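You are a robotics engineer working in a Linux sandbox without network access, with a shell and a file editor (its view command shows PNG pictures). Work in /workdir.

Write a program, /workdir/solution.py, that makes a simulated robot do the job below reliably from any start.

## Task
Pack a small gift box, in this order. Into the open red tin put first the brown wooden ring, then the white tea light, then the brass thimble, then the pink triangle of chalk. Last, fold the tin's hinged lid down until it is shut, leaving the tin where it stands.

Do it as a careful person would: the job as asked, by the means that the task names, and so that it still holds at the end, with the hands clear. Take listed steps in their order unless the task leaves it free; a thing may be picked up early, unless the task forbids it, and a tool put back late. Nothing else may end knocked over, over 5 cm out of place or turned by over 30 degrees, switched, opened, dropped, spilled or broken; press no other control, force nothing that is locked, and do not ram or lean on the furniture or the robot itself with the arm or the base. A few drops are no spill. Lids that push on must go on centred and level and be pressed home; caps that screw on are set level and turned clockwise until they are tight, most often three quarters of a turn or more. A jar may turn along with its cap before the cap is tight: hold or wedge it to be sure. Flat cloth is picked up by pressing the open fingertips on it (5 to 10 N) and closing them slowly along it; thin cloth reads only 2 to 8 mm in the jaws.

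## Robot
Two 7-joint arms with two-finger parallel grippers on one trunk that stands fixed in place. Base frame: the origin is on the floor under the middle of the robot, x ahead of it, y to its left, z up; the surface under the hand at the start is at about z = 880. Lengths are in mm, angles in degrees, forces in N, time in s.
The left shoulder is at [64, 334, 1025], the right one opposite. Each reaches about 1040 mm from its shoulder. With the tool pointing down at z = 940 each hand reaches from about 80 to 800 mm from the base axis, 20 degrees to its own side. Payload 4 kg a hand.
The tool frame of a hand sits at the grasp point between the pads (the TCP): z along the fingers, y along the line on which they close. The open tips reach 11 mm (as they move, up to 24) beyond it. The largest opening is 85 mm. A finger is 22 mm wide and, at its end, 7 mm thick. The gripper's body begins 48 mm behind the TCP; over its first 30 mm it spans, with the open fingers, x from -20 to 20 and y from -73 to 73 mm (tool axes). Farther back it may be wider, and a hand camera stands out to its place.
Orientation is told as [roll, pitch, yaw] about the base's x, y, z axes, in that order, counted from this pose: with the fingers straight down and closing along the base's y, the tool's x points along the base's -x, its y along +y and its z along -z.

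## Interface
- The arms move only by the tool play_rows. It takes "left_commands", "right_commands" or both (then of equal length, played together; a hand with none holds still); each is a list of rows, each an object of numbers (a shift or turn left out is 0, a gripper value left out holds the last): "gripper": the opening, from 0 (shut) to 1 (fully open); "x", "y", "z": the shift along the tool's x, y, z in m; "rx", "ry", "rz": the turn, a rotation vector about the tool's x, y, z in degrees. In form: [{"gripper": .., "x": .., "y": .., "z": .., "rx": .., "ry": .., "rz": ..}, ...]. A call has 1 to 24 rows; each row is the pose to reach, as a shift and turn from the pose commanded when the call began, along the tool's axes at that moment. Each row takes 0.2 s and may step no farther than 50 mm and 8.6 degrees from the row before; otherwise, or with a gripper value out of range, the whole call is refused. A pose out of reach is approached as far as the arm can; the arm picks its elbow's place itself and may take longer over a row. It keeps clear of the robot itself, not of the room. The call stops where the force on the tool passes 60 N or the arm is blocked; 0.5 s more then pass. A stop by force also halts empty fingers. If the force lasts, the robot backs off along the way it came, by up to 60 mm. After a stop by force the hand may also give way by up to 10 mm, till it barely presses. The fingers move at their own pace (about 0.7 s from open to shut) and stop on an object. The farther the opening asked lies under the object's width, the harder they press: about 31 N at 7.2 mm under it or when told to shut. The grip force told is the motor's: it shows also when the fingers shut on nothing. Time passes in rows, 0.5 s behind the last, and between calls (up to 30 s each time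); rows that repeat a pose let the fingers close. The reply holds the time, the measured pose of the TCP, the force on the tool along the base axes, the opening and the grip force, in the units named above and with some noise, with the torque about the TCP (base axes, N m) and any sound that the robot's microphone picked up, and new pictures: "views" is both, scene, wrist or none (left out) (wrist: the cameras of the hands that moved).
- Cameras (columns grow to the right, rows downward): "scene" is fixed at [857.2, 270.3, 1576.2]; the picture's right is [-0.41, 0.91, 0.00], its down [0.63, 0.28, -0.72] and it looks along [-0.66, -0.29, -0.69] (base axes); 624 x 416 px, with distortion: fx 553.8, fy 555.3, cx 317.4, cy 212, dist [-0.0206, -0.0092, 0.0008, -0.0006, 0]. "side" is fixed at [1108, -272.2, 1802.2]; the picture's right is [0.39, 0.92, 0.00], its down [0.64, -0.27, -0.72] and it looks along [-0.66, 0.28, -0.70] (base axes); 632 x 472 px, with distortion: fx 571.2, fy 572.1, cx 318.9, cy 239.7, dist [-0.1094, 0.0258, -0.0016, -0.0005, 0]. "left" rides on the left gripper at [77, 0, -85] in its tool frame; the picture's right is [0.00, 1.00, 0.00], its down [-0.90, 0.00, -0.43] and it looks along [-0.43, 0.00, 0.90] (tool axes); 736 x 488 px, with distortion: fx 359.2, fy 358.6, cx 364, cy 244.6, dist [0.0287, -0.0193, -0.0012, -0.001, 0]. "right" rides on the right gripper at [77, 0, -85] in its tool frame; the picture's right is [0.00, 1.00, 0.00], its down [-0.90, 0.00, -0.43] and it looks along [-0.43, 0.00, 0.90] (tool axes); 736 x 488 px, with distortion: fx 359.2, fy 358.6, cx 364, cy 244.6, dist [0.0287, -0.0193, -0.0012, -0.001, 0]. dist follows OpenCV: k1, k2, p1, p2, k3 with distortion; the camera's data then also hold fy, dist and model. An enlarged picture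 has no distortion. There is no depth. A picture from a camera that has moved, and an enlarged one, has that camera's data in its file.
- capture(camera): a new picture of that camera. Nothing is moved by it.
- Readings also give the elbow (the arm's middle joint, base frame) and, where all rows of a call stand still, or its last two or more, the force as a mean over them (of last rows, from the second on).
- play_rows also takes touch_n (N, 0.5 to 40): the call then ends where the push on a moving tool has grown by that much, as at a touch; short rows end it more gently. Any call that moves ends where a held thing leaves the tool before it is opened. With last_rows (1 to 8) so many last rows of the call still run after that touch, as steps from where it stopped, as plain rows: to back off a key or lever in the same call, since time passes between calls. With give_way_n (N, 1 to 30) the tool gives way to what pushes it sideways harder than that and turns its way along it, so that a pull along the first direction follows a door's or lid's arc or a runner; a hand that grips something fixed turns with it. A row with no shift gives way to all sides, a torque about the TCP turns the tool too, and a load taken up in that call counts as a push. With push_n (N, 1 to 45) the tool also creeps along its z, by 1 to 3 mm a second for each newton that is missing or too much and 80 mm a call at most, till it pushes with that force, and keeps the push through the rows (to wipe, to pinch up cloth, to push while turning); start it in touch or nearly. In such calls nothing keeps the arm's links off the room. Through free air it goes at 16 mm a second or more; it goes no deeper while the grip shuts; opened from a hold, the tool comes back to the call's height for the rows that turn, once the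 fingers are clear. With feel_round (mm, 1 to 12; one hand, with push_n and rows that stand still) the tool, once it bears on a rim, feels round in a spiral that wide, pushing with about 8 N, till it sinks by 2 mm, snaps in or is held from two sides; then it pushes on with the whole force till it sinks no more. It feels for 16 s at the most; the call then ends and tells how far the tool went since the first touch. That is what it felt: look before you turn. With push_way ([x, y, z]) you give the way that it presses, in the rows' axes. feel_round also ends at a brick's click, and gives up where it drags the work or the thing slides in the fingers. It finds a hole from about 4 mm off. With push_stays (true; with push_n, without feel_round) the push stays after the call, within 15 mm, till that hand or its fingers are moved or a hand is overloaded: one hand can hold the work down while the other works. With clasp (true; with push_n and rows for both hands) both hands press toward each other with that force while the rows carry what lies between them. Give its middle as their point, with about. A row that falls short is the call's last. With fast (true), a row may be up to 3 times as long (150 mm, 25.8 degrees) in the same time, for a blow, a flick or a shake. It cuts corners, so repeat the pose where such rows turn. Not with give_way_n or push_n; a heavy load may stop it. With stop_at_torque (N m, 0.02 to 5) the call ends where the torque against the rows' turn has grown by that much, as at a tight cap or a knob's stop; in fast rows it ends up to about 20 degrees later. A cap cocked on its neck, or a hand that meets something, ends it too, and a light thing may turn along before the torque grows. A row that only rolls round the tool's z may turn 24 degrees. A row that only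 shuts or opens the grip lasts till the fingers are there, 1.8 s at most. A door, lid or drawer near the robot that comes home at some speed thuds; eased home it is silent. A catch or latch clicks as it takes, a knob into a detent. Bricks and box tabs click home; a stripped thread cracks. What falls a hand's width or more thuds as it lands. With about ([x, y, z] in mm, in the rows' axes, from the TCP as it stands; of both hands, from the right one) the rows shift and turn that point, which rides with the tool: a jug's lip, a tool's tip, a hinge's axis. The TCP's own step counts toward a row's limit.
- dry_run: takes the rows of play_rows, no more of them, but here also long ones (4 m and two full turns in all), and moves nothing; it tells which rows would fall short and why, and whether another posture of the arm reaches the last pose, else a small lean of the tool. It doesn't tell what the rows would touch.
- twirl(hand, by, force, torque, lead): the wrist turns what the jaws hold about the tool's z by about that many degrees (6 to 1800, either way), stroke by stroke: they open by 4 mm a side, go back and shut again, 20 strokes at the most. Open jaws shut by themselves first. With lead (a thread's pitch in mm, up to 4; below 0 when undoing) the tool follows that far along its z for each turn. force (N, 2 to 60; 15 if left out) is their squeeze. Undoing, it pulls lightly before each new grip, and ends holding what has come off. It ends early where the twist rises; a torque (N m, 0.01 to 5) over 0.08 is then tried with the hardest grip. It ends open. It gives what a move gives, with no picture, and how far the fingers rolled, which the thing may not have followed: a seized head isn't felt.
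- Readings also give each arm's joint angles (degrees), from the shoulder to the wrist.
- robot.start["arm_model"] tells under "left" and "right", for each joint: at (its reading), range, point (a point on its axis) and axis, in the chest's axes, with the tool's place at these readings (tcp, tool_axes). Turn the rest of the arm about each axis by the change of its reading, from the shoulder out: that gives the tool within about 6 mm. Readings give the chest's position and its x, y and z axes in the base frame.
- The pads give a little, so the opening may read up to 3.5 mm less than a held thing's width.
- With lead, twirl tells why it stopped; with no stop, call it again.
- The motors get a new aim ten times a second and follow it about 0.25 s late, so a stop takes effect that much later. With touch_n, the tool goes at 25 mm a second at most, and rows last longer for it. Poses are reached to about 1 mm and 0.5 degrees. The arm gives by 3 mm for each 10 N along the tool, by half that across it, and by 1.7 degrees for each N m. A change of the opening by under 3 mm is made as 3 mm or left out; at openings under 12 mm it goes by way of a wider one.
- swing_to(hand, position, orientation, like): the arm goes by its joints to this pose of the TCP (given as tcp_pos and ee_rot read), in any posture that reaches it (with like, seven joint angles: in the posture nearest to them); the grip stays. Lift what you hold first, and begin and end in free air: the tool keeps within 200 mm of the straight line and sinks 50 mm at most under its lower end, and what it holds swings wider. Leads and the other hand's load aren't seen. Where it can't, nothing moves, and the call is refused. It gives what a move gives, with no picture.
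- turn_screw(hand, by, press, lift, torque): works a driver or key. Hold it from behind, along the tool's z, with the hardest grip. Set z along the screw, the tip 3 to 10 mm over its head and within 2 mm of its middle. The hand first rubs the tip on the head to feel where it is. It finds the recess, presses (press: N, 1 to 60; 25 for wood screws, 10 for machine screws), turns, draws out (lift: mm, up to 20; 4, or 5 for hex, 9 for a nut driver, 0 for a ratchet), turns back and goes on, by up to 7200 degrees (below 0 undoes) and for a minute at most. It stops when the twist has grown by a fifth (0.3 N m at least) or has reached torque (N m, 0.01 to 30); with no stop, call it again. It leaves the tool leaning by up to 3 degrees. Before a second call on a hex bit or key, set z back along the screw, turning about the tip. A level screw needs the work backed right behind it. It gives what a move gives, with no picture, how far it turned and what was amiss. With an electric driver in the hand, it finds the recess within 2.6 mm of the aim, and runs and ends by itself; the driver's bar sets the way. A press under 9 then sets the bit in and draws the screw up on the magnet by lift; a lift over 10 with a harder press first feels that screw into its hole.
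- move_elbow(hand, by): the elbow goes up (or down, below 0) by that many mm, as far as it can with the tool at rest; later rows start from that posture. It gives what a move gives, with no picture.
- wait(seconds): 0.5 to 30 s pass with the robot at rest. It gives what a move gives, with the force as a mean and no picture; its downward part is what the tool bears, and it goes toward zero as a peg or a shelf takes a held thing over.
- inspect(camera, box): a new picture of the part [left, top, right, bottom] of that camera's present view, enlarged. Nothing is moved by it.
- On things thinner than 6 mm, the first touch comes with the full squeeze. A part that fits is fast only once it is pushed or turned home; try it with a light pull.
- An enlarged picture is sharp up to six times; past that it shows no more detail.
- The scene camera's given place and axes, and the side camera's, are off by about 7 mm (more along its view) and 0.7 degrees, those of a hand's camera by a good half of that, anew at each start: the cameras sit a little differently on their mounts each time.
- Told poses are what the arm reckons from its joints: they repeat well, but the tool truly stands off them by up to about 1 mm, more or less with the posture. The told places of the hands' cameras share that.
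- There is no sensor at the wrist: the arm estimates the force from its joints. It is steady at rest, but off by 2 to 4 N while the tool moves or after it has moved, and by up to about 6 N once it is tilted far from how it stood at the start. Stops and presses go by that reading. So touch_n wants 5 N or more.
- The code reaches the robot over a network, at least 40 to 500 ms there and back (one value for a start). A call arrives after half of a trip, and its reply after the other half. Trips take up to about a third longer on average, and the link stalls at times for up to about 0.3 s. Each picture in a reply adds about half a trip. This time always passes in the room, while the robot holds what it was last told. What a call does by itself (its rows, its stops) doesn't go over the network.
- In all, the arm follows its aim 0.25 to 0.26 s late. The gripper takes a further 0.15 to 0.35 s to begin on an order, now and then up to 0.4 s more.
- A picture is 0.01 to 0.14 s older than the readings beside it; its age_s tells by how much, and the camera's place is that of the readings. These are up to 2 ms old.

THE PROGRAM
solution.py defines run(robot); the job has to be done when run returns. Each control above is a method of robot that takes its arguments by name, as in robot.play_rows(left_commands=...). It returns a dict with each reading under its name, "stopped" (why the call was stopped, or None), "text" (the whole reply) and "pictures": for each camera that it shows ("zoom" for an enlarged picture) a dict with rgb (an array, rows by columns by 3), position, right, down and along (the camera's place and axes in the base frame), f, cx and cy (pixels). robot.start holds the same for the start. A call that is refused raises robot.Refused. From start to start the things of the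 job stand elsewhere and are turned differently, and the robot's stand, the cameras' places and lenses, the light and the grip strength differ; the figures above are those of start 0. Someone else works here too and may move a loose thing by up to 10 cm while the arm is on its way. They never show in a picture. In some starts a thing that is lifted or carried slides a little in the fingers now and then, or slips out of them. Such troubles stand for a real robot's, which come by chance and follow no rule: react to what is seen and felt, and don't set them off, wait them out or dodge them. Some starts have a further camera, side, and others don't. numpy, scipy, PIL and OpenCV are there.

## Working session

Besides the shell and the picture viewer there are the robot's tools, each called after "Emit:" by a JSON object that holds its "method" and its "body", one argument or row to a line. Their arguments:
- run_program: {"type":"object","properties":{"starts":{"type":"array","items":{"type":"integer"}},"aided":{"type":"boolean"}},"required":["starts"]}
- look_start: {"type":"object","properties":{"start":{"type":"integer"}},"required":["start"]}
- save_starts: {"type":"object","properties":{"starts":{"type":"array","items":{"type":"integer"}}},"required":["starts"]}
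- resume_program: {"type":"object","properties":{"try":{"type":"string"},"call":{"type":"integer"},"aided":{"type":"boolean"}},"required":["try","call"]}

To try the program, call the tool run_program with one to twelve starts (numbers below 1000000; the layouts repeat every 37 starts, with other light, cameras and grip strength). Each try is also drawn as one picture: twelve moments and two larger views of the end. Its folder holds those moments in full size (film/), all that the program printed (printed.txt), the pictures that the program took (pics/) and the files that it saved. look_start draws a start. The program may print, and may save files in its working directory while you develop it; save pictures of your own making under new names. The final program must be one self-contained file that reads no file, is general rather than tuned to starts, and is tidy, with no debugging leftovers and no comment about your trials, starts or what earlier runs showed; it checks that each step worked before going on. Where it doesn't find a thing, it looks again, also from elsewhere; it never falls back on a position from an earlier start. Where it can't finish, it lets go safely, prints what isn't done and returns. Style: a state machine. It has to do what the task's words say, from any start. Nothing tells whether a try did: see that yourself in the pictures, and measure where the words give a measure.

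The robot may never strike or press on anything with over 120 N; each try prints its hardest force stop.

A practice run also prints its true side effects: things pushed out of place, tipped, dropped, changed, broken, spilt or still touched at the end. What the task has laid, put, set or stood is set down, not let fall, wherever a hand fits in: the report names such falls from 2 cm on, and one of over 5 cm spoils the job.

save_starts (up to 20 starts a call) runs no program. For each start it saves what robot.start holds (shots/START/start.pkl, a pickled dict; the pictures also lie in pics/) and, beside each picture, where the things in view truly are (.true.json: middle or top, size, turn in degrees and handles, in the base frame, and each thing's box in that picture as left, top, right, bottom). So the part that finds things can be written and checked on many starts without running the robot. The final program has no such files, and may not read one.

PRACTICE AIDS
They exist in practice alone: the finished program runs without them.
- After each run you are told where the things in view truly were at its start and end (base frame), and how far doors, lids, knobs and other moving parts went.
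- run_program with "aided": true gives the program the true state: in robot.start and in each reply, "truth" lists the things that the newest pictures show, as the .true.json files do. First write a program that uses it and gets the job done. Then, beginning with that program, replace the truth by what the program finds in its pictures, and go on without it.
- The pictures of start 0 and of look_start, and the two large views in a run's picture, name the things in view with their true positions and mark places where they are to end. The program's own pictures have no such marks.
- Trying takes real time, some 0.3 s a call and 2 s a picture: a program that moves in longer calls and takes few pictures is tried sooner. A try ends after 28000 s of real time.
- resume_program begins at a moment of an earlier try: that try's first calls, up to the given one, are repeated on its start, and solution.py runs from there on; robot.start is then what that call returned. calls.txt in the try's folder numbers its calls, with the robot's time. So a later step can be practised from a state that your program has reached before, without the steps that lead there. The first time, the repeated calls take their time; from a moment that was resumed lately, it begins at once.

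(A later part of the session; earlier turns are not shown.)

View /workdir/dev/m1.png

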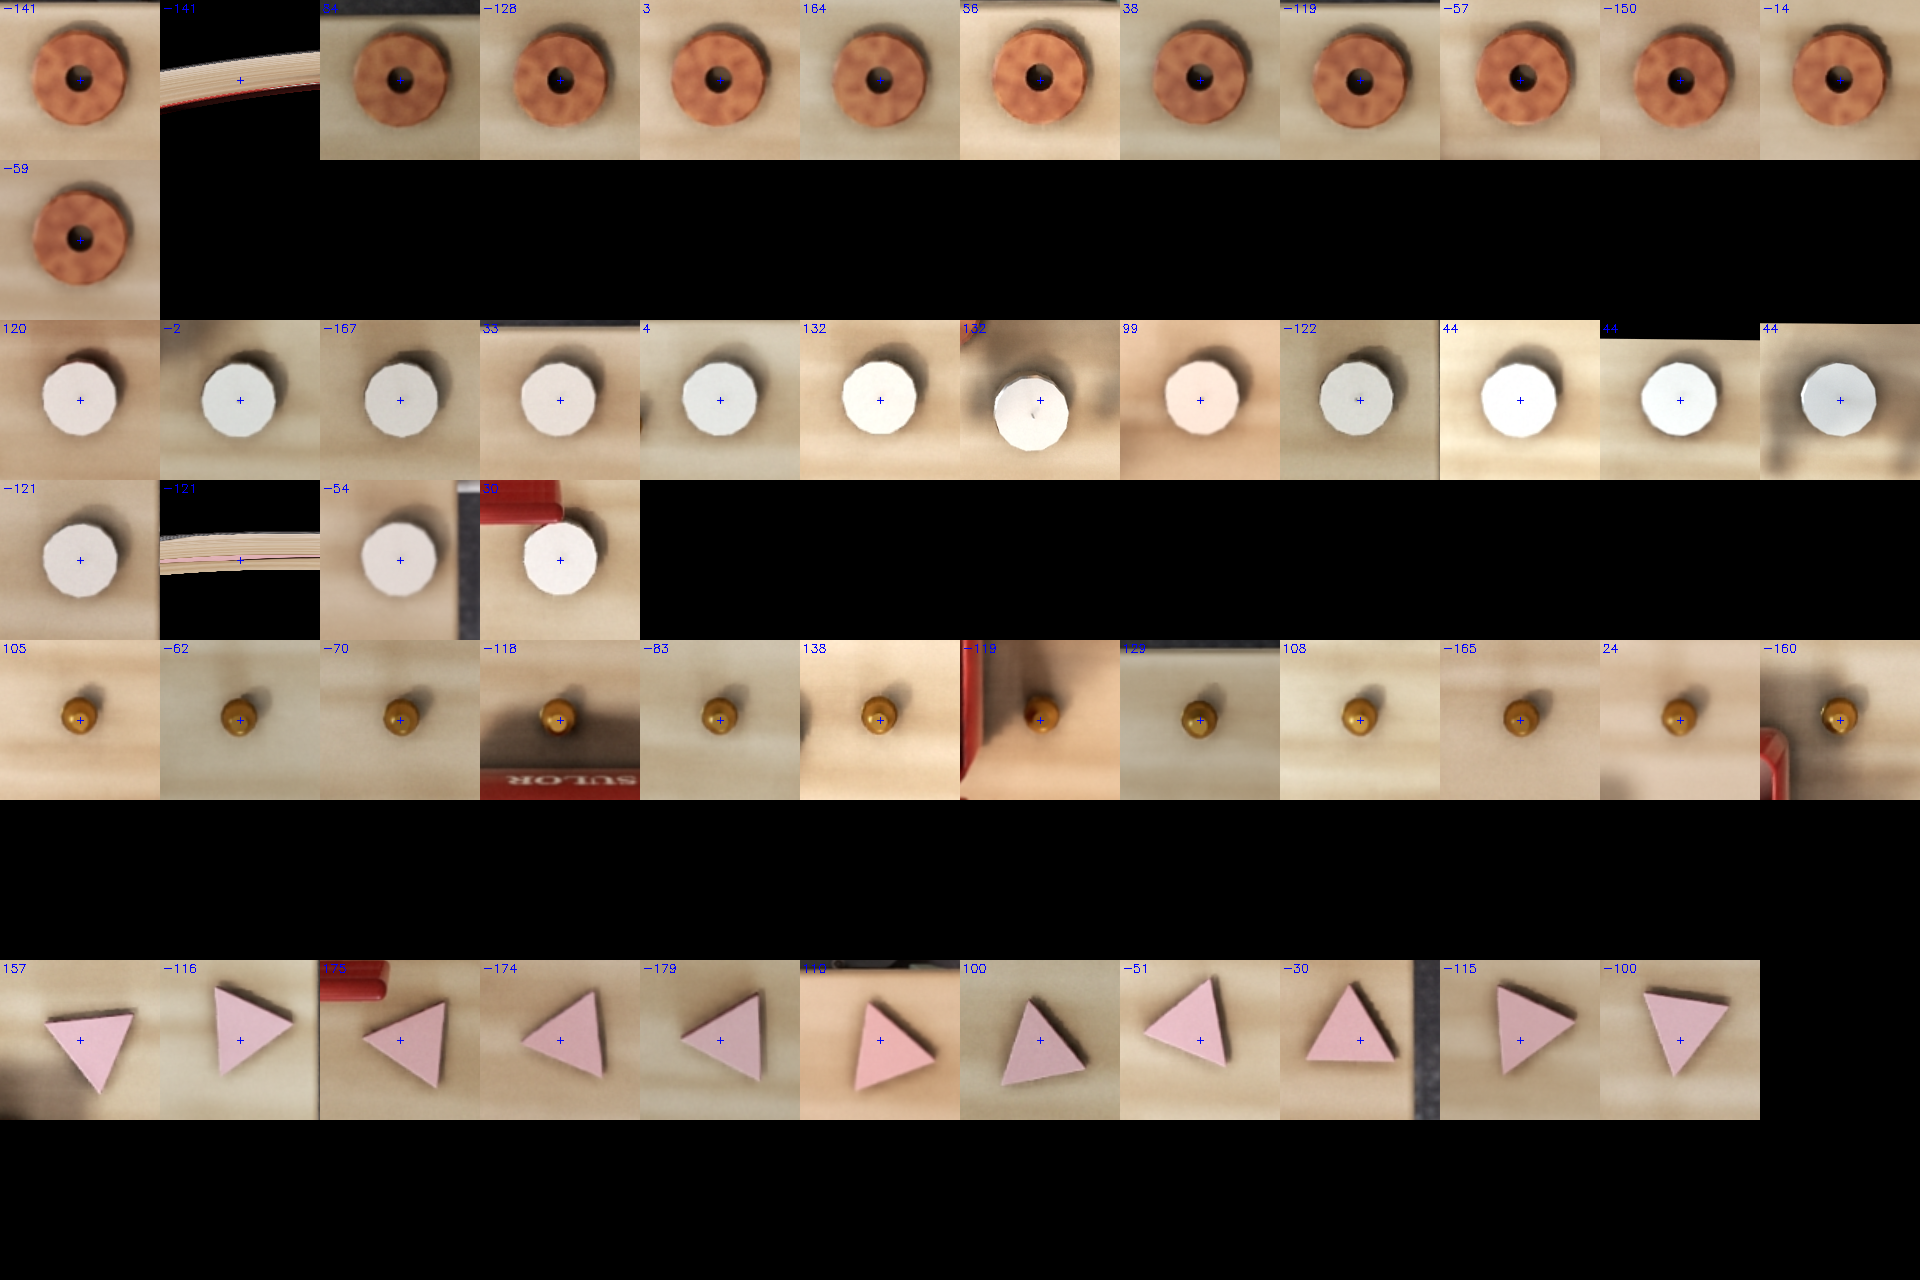

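```bash
cd /workdir && ls && ls dev runs && cat dev/base.py && cat dev/tinfit.py && cat dev/col.py && cat solution.py
```

```text
dev
pics
runs
shots
solution.py
start0
dev:
base.py
col.py
m1.png
m2.png
mo.py
mont.py
mounts.pkl
ov.py
summ.py
t2.py
tinfit.py

runs:
003_start0
004_start0
005_start0
006_start2
007_start1
007_start12
007_start14
007_start16
007_start20
007_start25
007_start28
007_start3
007_start4
007_start6
007_start8
007_start9
import numpy as np, pickle, math
from scipy.spatial.transform import Rotation as Rot
R0=np.diag([-1.,1,-1])
def ori(roll=0,pitch=0,yaw=0): return Rot.from_euler('xyz',[roll,pitch,yaw],degrees=True).as_matrix()@R0
class A:
    def __init__(s,robot):
        s.r=robot; s.last=robot.start; s.n=0
    def pose(s,h='left'):
        return np.array(s.last[h+'_tcp_pos'],float), ori(*s.last[h+'_ee_rot'])
    def go(s,p,R=None,h='left',step=35,turn=8,grip=None,hold=0,**kw):
        p0,Ra=s.pose(h)
        if R is None: R=Ra
        d=Ra.T@(np.array(p,float)-p0); rv=Rot.from_matrix(Ra.T@R).as_rotvec(degrees=True)
        n=max(1,math.ceil(np.linalg.norm(d)/step),math.ceil(np.linalg.norm(rv)/turn))
        if n>22:
            f=20/n
            s.go(p0+(np.array(p)-p0)*f,Ra@Rot.from_rotvec(rv*f,degrees=True).as_matrix(),h,step,turn,grip,**kw)
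            if s.last['stopped']: return s.last
            return s.go(p,R,h,step,turn,grip,hold,**kw)
        rows=[]
        for i in list(range(1,n+1))+[n]*hold:
            f=i/n
            row=dict(zip(['x','y','z','rx','ry','rz'],map(float,list(d*f/1000)+list(rv*f))))
            if grip is not None: row['gripper']=grip/85
            rows.append(row)
        s.last=s.r.play_rows(**{h+'_commands':rows},**kw)
        return s.last
    def grip(s,g,h='left'):
        s.last=s.r.play_rows(**{h+'_commands':[{'gripper':g/85}]}); return s.last
    def show(s,tag,h='left'):
        l=s.last
        print(tag,l['t'],l[h+'_tcp_pos'],l[h+'_ee_rot'],'F',l[h+'_force'],'gap',l[h+'_finger_gap'],l[h+'_grip_force'],l[h+'_joint angles'],l['stopped'],{k:v for k,v in l.items() if 'sound' in k})
    def snap(s,cam='left',tag=''):
        r=s.r.capture(camera=cam)
        pickle.dump({'pic':r['pictures'][cam],'truth':r.get('truth'),'last':{k:v for k,v in s.last.items() if k!='pictures'}},open(f'snap_{s.n:02d}_{cam}{tag}.pkl','wb')); s.n+=1
        return r
def things(r):
    t=r['truth']
    if isinstance(t,dict): t=t.get('things',t)
    return {x['name']+('_in' if 'top' in x else ''):x for x in t}
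import pickle,glob,cv2,numpy as np,sys
from scipy.optimize import least_squares
from scipy.spatial.transform import Rotation as Rot
def red(rgb):
    f=cv2.GaussianBlur(rgb.astype(np.float32),(0,0),0.7); r,g,b=f[...,0],f[...,1],f[...,2]
    return ((r-np.maximum(g,b)>0.38*r+3)&(g-b<0.2*(r-b)+3)).astype(np.uint8)
def contour(pic):
    m=cv2.morphologyEx(red(pic['rgb']),cv2.MORPH_OPEN,np.ones((2,2),np.uint8),anchor=(0,0)) if 0 else red(pic['rgb'])
    cs,_=cv2.findContours(m,cv2.RETR_EXTERNAL,cv2.CHAIN_APPROX_NONE)
    p=np.vstack([c[:,0] for c in cs if cv2.contourArea(c)>800]).astype(float)
    p=p[~((p[:,1]>285)&(np.abs(p[:,0]-368)>90))]
    p=p[(p[:,0]>2)&(p[:,1]>2)&(p[:,0]<733)&(p[:,1]<470)]
    fill=np.zeros_like(m); cv2.drawContours(fill,cs,-1,1,-1)
    b=cv2.GaussianBlur(fill.astype(np.float32),(0,0),2.0); gy,gx=np.gradient(b); i=p.astype(int)
    n=-np.c_[gx[i[:,1],i[:,0]],gy[i[:,1],i[:,0]]]; n/=np.linalg.norm(n,axis=1)[:,None]+1e-9
    t=np.arange(-2.,4.1,.5); q=(p[:,None]+n[:,None]*t[:,None]).astype(np.float32)
    prof=cv2.remap(cv2.GaussianBlur(pic['rgb'].astype(np.float32),(0,0),0.7),q[...,0],q[...,1],cv2.INTER_LINEAR)
    w=np.linalg.norm(np.diff(prof,axis=1),axis=2); w=np.maximum(w-0.5*w.max(1,keepdims=True),0)+1e-9
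    p=p+n*((w*(t[1:]-.25)).sum(1)/w.sum(1))[:,None]
    K=np.array([[pic['f'],0,pic['cx']],[0,pic['fy'],pic['cy']],[0,0,1]])
    return cv2.undistortPoints(p[:,None],K,np.array(pic['dist']))[:,0]*pic['f']
def cam(pic,m):
    A=np.array([pic['right'],pic['down'],pic['along']]).T
    return pic['position']+A@m[:3], A@Rot.from_rotvec(m[3:6],degrees=True).as_matrix()
def shapes(t,D):
    a,b,rc,r0,r1,n0,n1,hw,zb,f=D
    th=np.radians(np.arange(0,91,15)); q=np.c_[a-rc+rc*np.cos(th),b-rc+rc*np.sin(th)]
    o=np.vstack([q*s for s in ([1,1],[1,-1],[-1,1],[-1,-1])])
    body=np.vstack([np.c_[o,np.full(len(o),z)] for z in (zb,939.5)])
    l=np.radians(t[3]); er=np.array([-np.cos(l),0,np.sin(l)]); en=np.array([np.sin(l),0,np.cos(l)])
    lid=np.array([[47,s*(hw-k[0]),940]+r*er+n*en for k in ((0,f,f),(f,0,f),(f,f,0)) for r in (r0+k[1],r1-k[1]) for n in (n0+k[2],n1-k[2]) for s in (1,-1)])
    R=Rot.from_euler('z',t[2],degrees=True).as_matrix()
    return [x@R.T+[t[0],t[1],0] for x in (body,lid)]
def sd(pts,poly):
    h=poly[cv2.convexHull(poly.astype(np.float32),returnPoints=False)[:,0]]
    e=np.roll(h,-1,0)-h; n=np.c_[e[:,1],-e[:,0]]; n/=np.linalg.norm(n,axis=1)[:,None]+1e-12
    return (pts@n.T-(h*n).sum(1)).max(1)
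def res(pic,pts,m,t,D,swell):
    p,A=cam(pic,m); out=[]
    for s in shapes(t,D):
        q=(s-p)@A; out.append(sd(pts,q[:,:2]/q[:,2:]*pic['f']))
    return np.min(out,0)-swell
def load():
    G=[]
    for d in sorted(glob.glob('/workdir/runs/007_*')):
        for h in ('left','right'):
            S=[pickle.load(open(f,'rb')) for f in sorted(glob.glob(f'{d}/snap*{h}_cal.pkl')+glob.glob(f'{d}/snap*{h}_survey.pkl'))]
            c=[t for t in S[0]['truth'] if t['name']=='red hinged tin' and 'centre' in t][0]['centre']
            G.append((d,h,[(s['pic'],contour(s['pic'])[::2]) for s in S],c))
    return G
def fit(V,c,D,freeD=False):
    def f(x):
        DD=x[11:] if freeD else D
        if freeD: DD=np.r_[45,65,DD[2:]]
        r=np.concatenate([res(p,q,x[:6],np.r_[x[6:9],92] if freeD else x[6:10],DD,x[10]) for p,q in V])
        return np.r_[r,x[:3]/3*.5,x[3:6]/.3*.5,(x[11]-45)*.5 if freeD else 0,(x[12]-65)*.5 if freeD else 0,x[10]*3]
    x=np.r_[np.zeros(6),c[0],c[1],0,92,0,D if freeD else []]
    for s in (4,0.6): x=least_squares(f,x,loss='cauchy',f_scale=s,x_scale=1,max_nfev=30).x
    r=f(x); return x,np.median(np.abs(r)),np.mean(np.abs(r)<1.5)
if __name__=='__main__':
    np.set_printoptions(precision=1,suppress=True,linewidth=200)
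    G=load(); D=np.array([45,65,10,2,94,1,5,67.,882,1])
    X=[fit(V,c,D,True)[0][11:] for d,h,V,c in G]
    print(np.median(X,0),np.std(X,0)); D=np.median(X,0)
    M={};E=[]
    for d,h,V,c in G:
        x,e,k=fit(V,c,D); M[d,h]=x[:6]
        E.append(np.r_[x[:6],x[6:8]-c[:2],x[8:11],e,k])
        if 0: print(d[-7:],h[0],x[:6],'tin err',x[6:8]-c[:2],x[8:11],round(e,2),round(k,2))
    pickle.dump(M,open('/workdir/dev/mounts.pkl','wb'))
    np.set_printoptions(precision=2);print(np.mean(E,0));print(np.std(E,0));print(np.abs(E).max(0))
from tinfit import *
M=pickle.load(open('mounts.pkl','rb'))
H={'cedar ring':(890,22),'tea light':(895,16),'thimble':(891,7),'tailors chalk':(887,9)}
crops={k:[] for k in H}; px={k:[] for k in list(H)+['table']}
for f in sorted(glob.glob('/workdir/runs/007_*/snap*')):
    s=pickle.load(open(f,'rb')); pic=s['pic']; h='left' if 'left' in f.split('/')[-1] else 'right'
    if not ('item' in f or 'near' in f): continue
    p,A=cam(pic,M[f.rsplit('/',1)[0],h]); K=np.array([[pic['f'],0,pic['cx']],[0,pic['fy'],pic['cy']],[0,0,1]])
    for t in s['truth']:
        if t['name'] in H:
            z,r=H[t['name']]; c=t['centre']; g=np.arange(-40,40,.5)+.25
            X,Y=np.meshgrid(g,g,indexing='ij'); P=np.c_[c[0]+X.ravel(),c[1]+Y.ravel(),np.full(X.size,z)]
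            uv=cv2.projectPoints((P-p)@A,np.zeros(3),np.zeros(3),K,np.array(pic['dist']))[0].reshape(160,160,2).astype(np.float32)
            u,v=uv[80,80]
            if abs(u-368)>60 or v>200 or v<30: continue
            im=cv2.remap(pic['rgb'],uv[...,0],uv[...,1],cv2.INTER_LINEAR); im2=im.copy()
            cv2.drawMarker(im2,(80,80),(0,0,255),0,6); cv2.putText(im2,str(int(t['yaw'])),(2,12),0,.4,(0,0,255))
            crops[t['name']].append(im2)
rows=[]
for k in H:
    c=crops[k][:24]; c+= [c[0]*0]*(24-len(c)); rows+= [np.hstack(c[:12]),np.hstack(c[12:])]
cv2.imwrite('m1.png',np.vstack(rows)[:,:,::-1])
import numpy as np, pickle, math
from scipy.spatial.transform import Rotation as Rot
R0=np.diag([-1.,1,-1])
def ori(roll=0,pitch=0,yaw=0): return Rot.from_euler('xyz',[roll,pitch,yaw],degrees=True).as_matrix()@R0
class A:
    def __init__(s,robot):
        s.r=robot; s.last=robot.start; s.n=0
    def pose(s,h='left'):
        return np.array(s.last[h+'_tcp_pos'],float), ori(*s.last[h+'_ee_rot'])
    def go(s,p,R=None,h='left',step=35,turn=8,grip=None,hold=0,**kw):
        p0,Ra=s.pose(h)
        if R is None: R=Ra
        d=Ra.T@(np.array(p,float)-p0); rv=Rot.from_matrix(Ra.T@R).as_rotvec(degrees=True)
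        n=max(1,math.ceil(np.linalg.norm(d)/step),math.ceil(np.linalg.norm(rv)/turn))
        if n>22:
            f=20/n
            s.go(p0+(np.array(p)-p0)*f,Ra@Rot.from_rotvec(rv*f,degrees=True).as_matrix(),h,step,turn,grip,**kw)
            if s.last['stopped']: return s.last
            return s.go(p,R,h,step,turn,grip,hold,**kw)
        rows=[]
        for i in list(range(1,n+1))+[n]*hold:
            f=i/n
            row=dict(zip(['x','y','z','rx','ry','rz'],map(float,list(d*f/1000)+list(rv*f))))
            if grip is not None: row['gripper']=grip/85
            rows.append(row)
        s.last=s.r.play_rows(**{h+'_commands':rows},**kw)
        return s.last
    def grip(s,g,h='left'):
        s.last=s.r.play_rows(**{h+'_commands':[{'gripper':g/85}]}); return s.last
    def show(s,tag,h='left'):
        l=s.last
        print(tag,l['t'],l[h+'_tcp_pos'],l[h+'_ee_rot'],'F',l[h+'_force'],'gap',l[h+'_finger_gap'],l[h+'_grip_force'],l[h+'_joint angles'],l['stopped'],{k:v for k,v in l.items() if 'sound' in k})
    def snap(s,cam='left',tag=''):
        r=s.r.capture(camera=cam)
        pickle.dump({'pic':r['pictures'][cam],'truth':r.get('truth'),'last':{k:v for k,v in s.last.items() if k!='pictures'}},open(f'snap_{s.n:02d}_{cam}{tag}.pkl','wb')); s.n+=1
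        return r
def things(r):
    t=r['truth']
    if isinstance(t,dict): t=t.get('things',t)
    return {x['name']+('_in' if 'top' in x else ''):x for x in t}
def run(robot):
    a=A(robot)
    T=things(robot.start); c=np.array(T['red hinged tin']['centre'])
    park={'left':([230,450,1250],30),'right':([230,-450,1250],-30)}
    for h,o,s in (('right','left',-1),('left','right',1)):
        a.go(park[o][0],ori(0,0,park[o][1]),o); a.show('park',o)
        a.go([c[0]-170,c[1]+30,1230],ori(),h); a.show('survey',h); a.snap(h,'_survey')
        for yaw in (0,90,180):
            a.go([c[0]-30,c[1]+s*15,1090],ori(0,0,s*yaw),h); a.show('cal',h); a.snap(h,'_cal')
        a.go([c[0]-30,c[1]+s*15,1090],ori(0,0,s*90),h)
        a.go([c[0]-30,c[1]+s*15,1090],ori(0,0,0),h)
        for n in ('cedar ring','tea light','thimble','tailors chalk'):
            p=np.array(T[n]['centre'])
            if (p[1]>0)==(h=='left'):
                a.go([p[0]+30,p[1],1085],ori(),h); a.snap(h,'_item')
                if p[0]<c[0]-110:
                    a.go([p[0],p[1],950],ori(),h,grip=60); a.snap(h,'_near'); a.go([p[0],p[1],1085],ori(),h,grip=85)
```

View /workdir/start0/pics/000_scene.png

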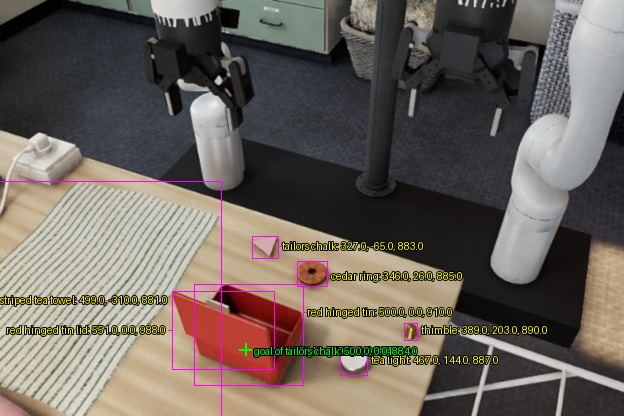

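```bash
cd /workdir/dev && cat mo.py summ.py && python mo.py m2.png 4 480 ../runs/007_*/snap*left_survey.pkl && python col.py && python - <<'E'
import sys; sys.path.insert(0,'/workdir/dev')
import json,glob
print(open(glob.glob('/workdir/shots/0/pics/*scene*.true.json')[0]).read()[:3000])
E
```

```text
import sys,pickle,cv2,numpy as np
out=sys.argv[1]; cols=int(sys.argv[2]); w=int(sys.argv[3]); ims=[]
for f in sys.argv[4:]:
    im=cv2.imread(f) if f.endswith('png') else pickle.load(open(f,'rb'))['pic']['rgb'][:,:,::-1]
    im=cv2.resize(im,(w,w*2//3),interpolation=cv2.INTER_AREA).copy()
    cv2.putText(im,f.replace('runs/','').replace('pics/','').replace('snap_','')[-30:-4],(5,w*2//3-8),0,0.5,(0,255,255),1); ims.append(im)
while len(ims)%cols: ims.append(ims[0]*0)
cv2.imwrite(out,np.vstack([np.hstack(ims[i:i+cols]) for i in range(0,len(ims),cols)]))
import json,pickle,glob,sys
import numpy as np
def truth(s):
    T={}
    for f in glob.glob(f'/workdir/shots/{s}/pics/*.true.json'):
        for t in json.load(open(f))['things']:
            k=t['name']+('_in' if 'top' in t else '')
            T[k]=t
    return T
if __name__=='__main__':
  for s in range(40):
    T=truth(s); d=pickle.load(open(f'/workdir/shots/{s}/start.pkl','rb'))
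    print('==',s,list(d['pictures']),d['left_tcp_pos'],d['left_ee_rot'],d['right_tcp_pos'],d['right_ee_rot'],d['chest position'], d['pictures']['left']['rgb'].shape)
    for k in sorted(T):
        t=T[k]
        if 'lid' in k and 'pivot' in t: print('   ',k,t['centre'],t['handles'],t['axis'],t['pivot'],t['now'],t['shut_open'])
        elif k.endswith('_in'): pass
        else: print('   ',k,t.get('centre'),t.get('size'),t.get('yaw'),t.get('tilt'))
{"time_s": 0.0, "things": [{"name": "cedar ring", "centre": [346.0, 26.0, 885.0], "size": [48.0, 46.0, 10.0], "yaw": 47.0, "tilt": 0, "foot_top_z": [880.0, 890.0], "box": [297, 261, 327, 286]}, {"name": "red hinged tin", "top": [500.0, 0.0, 884.0], "size": [120.0, 80.0], "yaw": -90.0}, {"name": "tea light", "centre": [467.0, 144.0, 887.0], "size": [38.0, 38.0, 15.0], "yaw": 13.0, "tilt": 0, "foot_top_z": [880.0, 895.0], "box": [340, 346, 367, 375]}, {"name": "thimble", "centre": [389.0, 203.0, 890.0], "size": [19.0, 19.0, 21.0], "yaw": -153.0, "tilt": 0, "foot_top_z": [880.0, 901.0], "box": [404, 323, 417, 340]}, {"name": "tailors chalk", "centre": [327.0, -65.0, 883.0], "size": [44.0, 40.0, 7.0], "yaw": -50.0, "tilt": 0, "foot_top_z": [880.0, 887.0], "box": [252, 236, 278, 258]}, {"name": "red hinged tin lid", "centre": [551.0, 0.0, 988.0], "handles": [[553.0, 0.0, 1041.0]], "moves": "turns", "axis": [0.0, 1.0, 0.0], "pivot": [547.0, 0.0, 940.0], "now": 92.0, "shut_open": [0.0, 105.0], "box": [172, 291, 274, 369]}, {"name": "red hinged tin", "centre": [500.0, 0.0, 910.0], "size": [130.0, 90.0, 60.0], "yaw": -90.0, "tilt": 0, "foot_top_z": [880.0, 940.0], "box": [194, 284, 303, 385]}, {"name": "striped tea towel", "centre": [499.0, -310.0, 881.0], "corners": [[289.0, -180.0, 881.0], [318.0, -480.0, 881.0], [719.0, -446.0, 881.0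], [691.0, -146.0, 881.0]], "top_z": 881.0, "own_corners": [[719.0, -446.0, 881.0], [691.0, -146.0, 881.0], [289.0, -180.0, 881.0], [318.0, -480.0, 881.0]], "lies_open": 1.0, "box": [-5, 181, 221, 423]}]}
```

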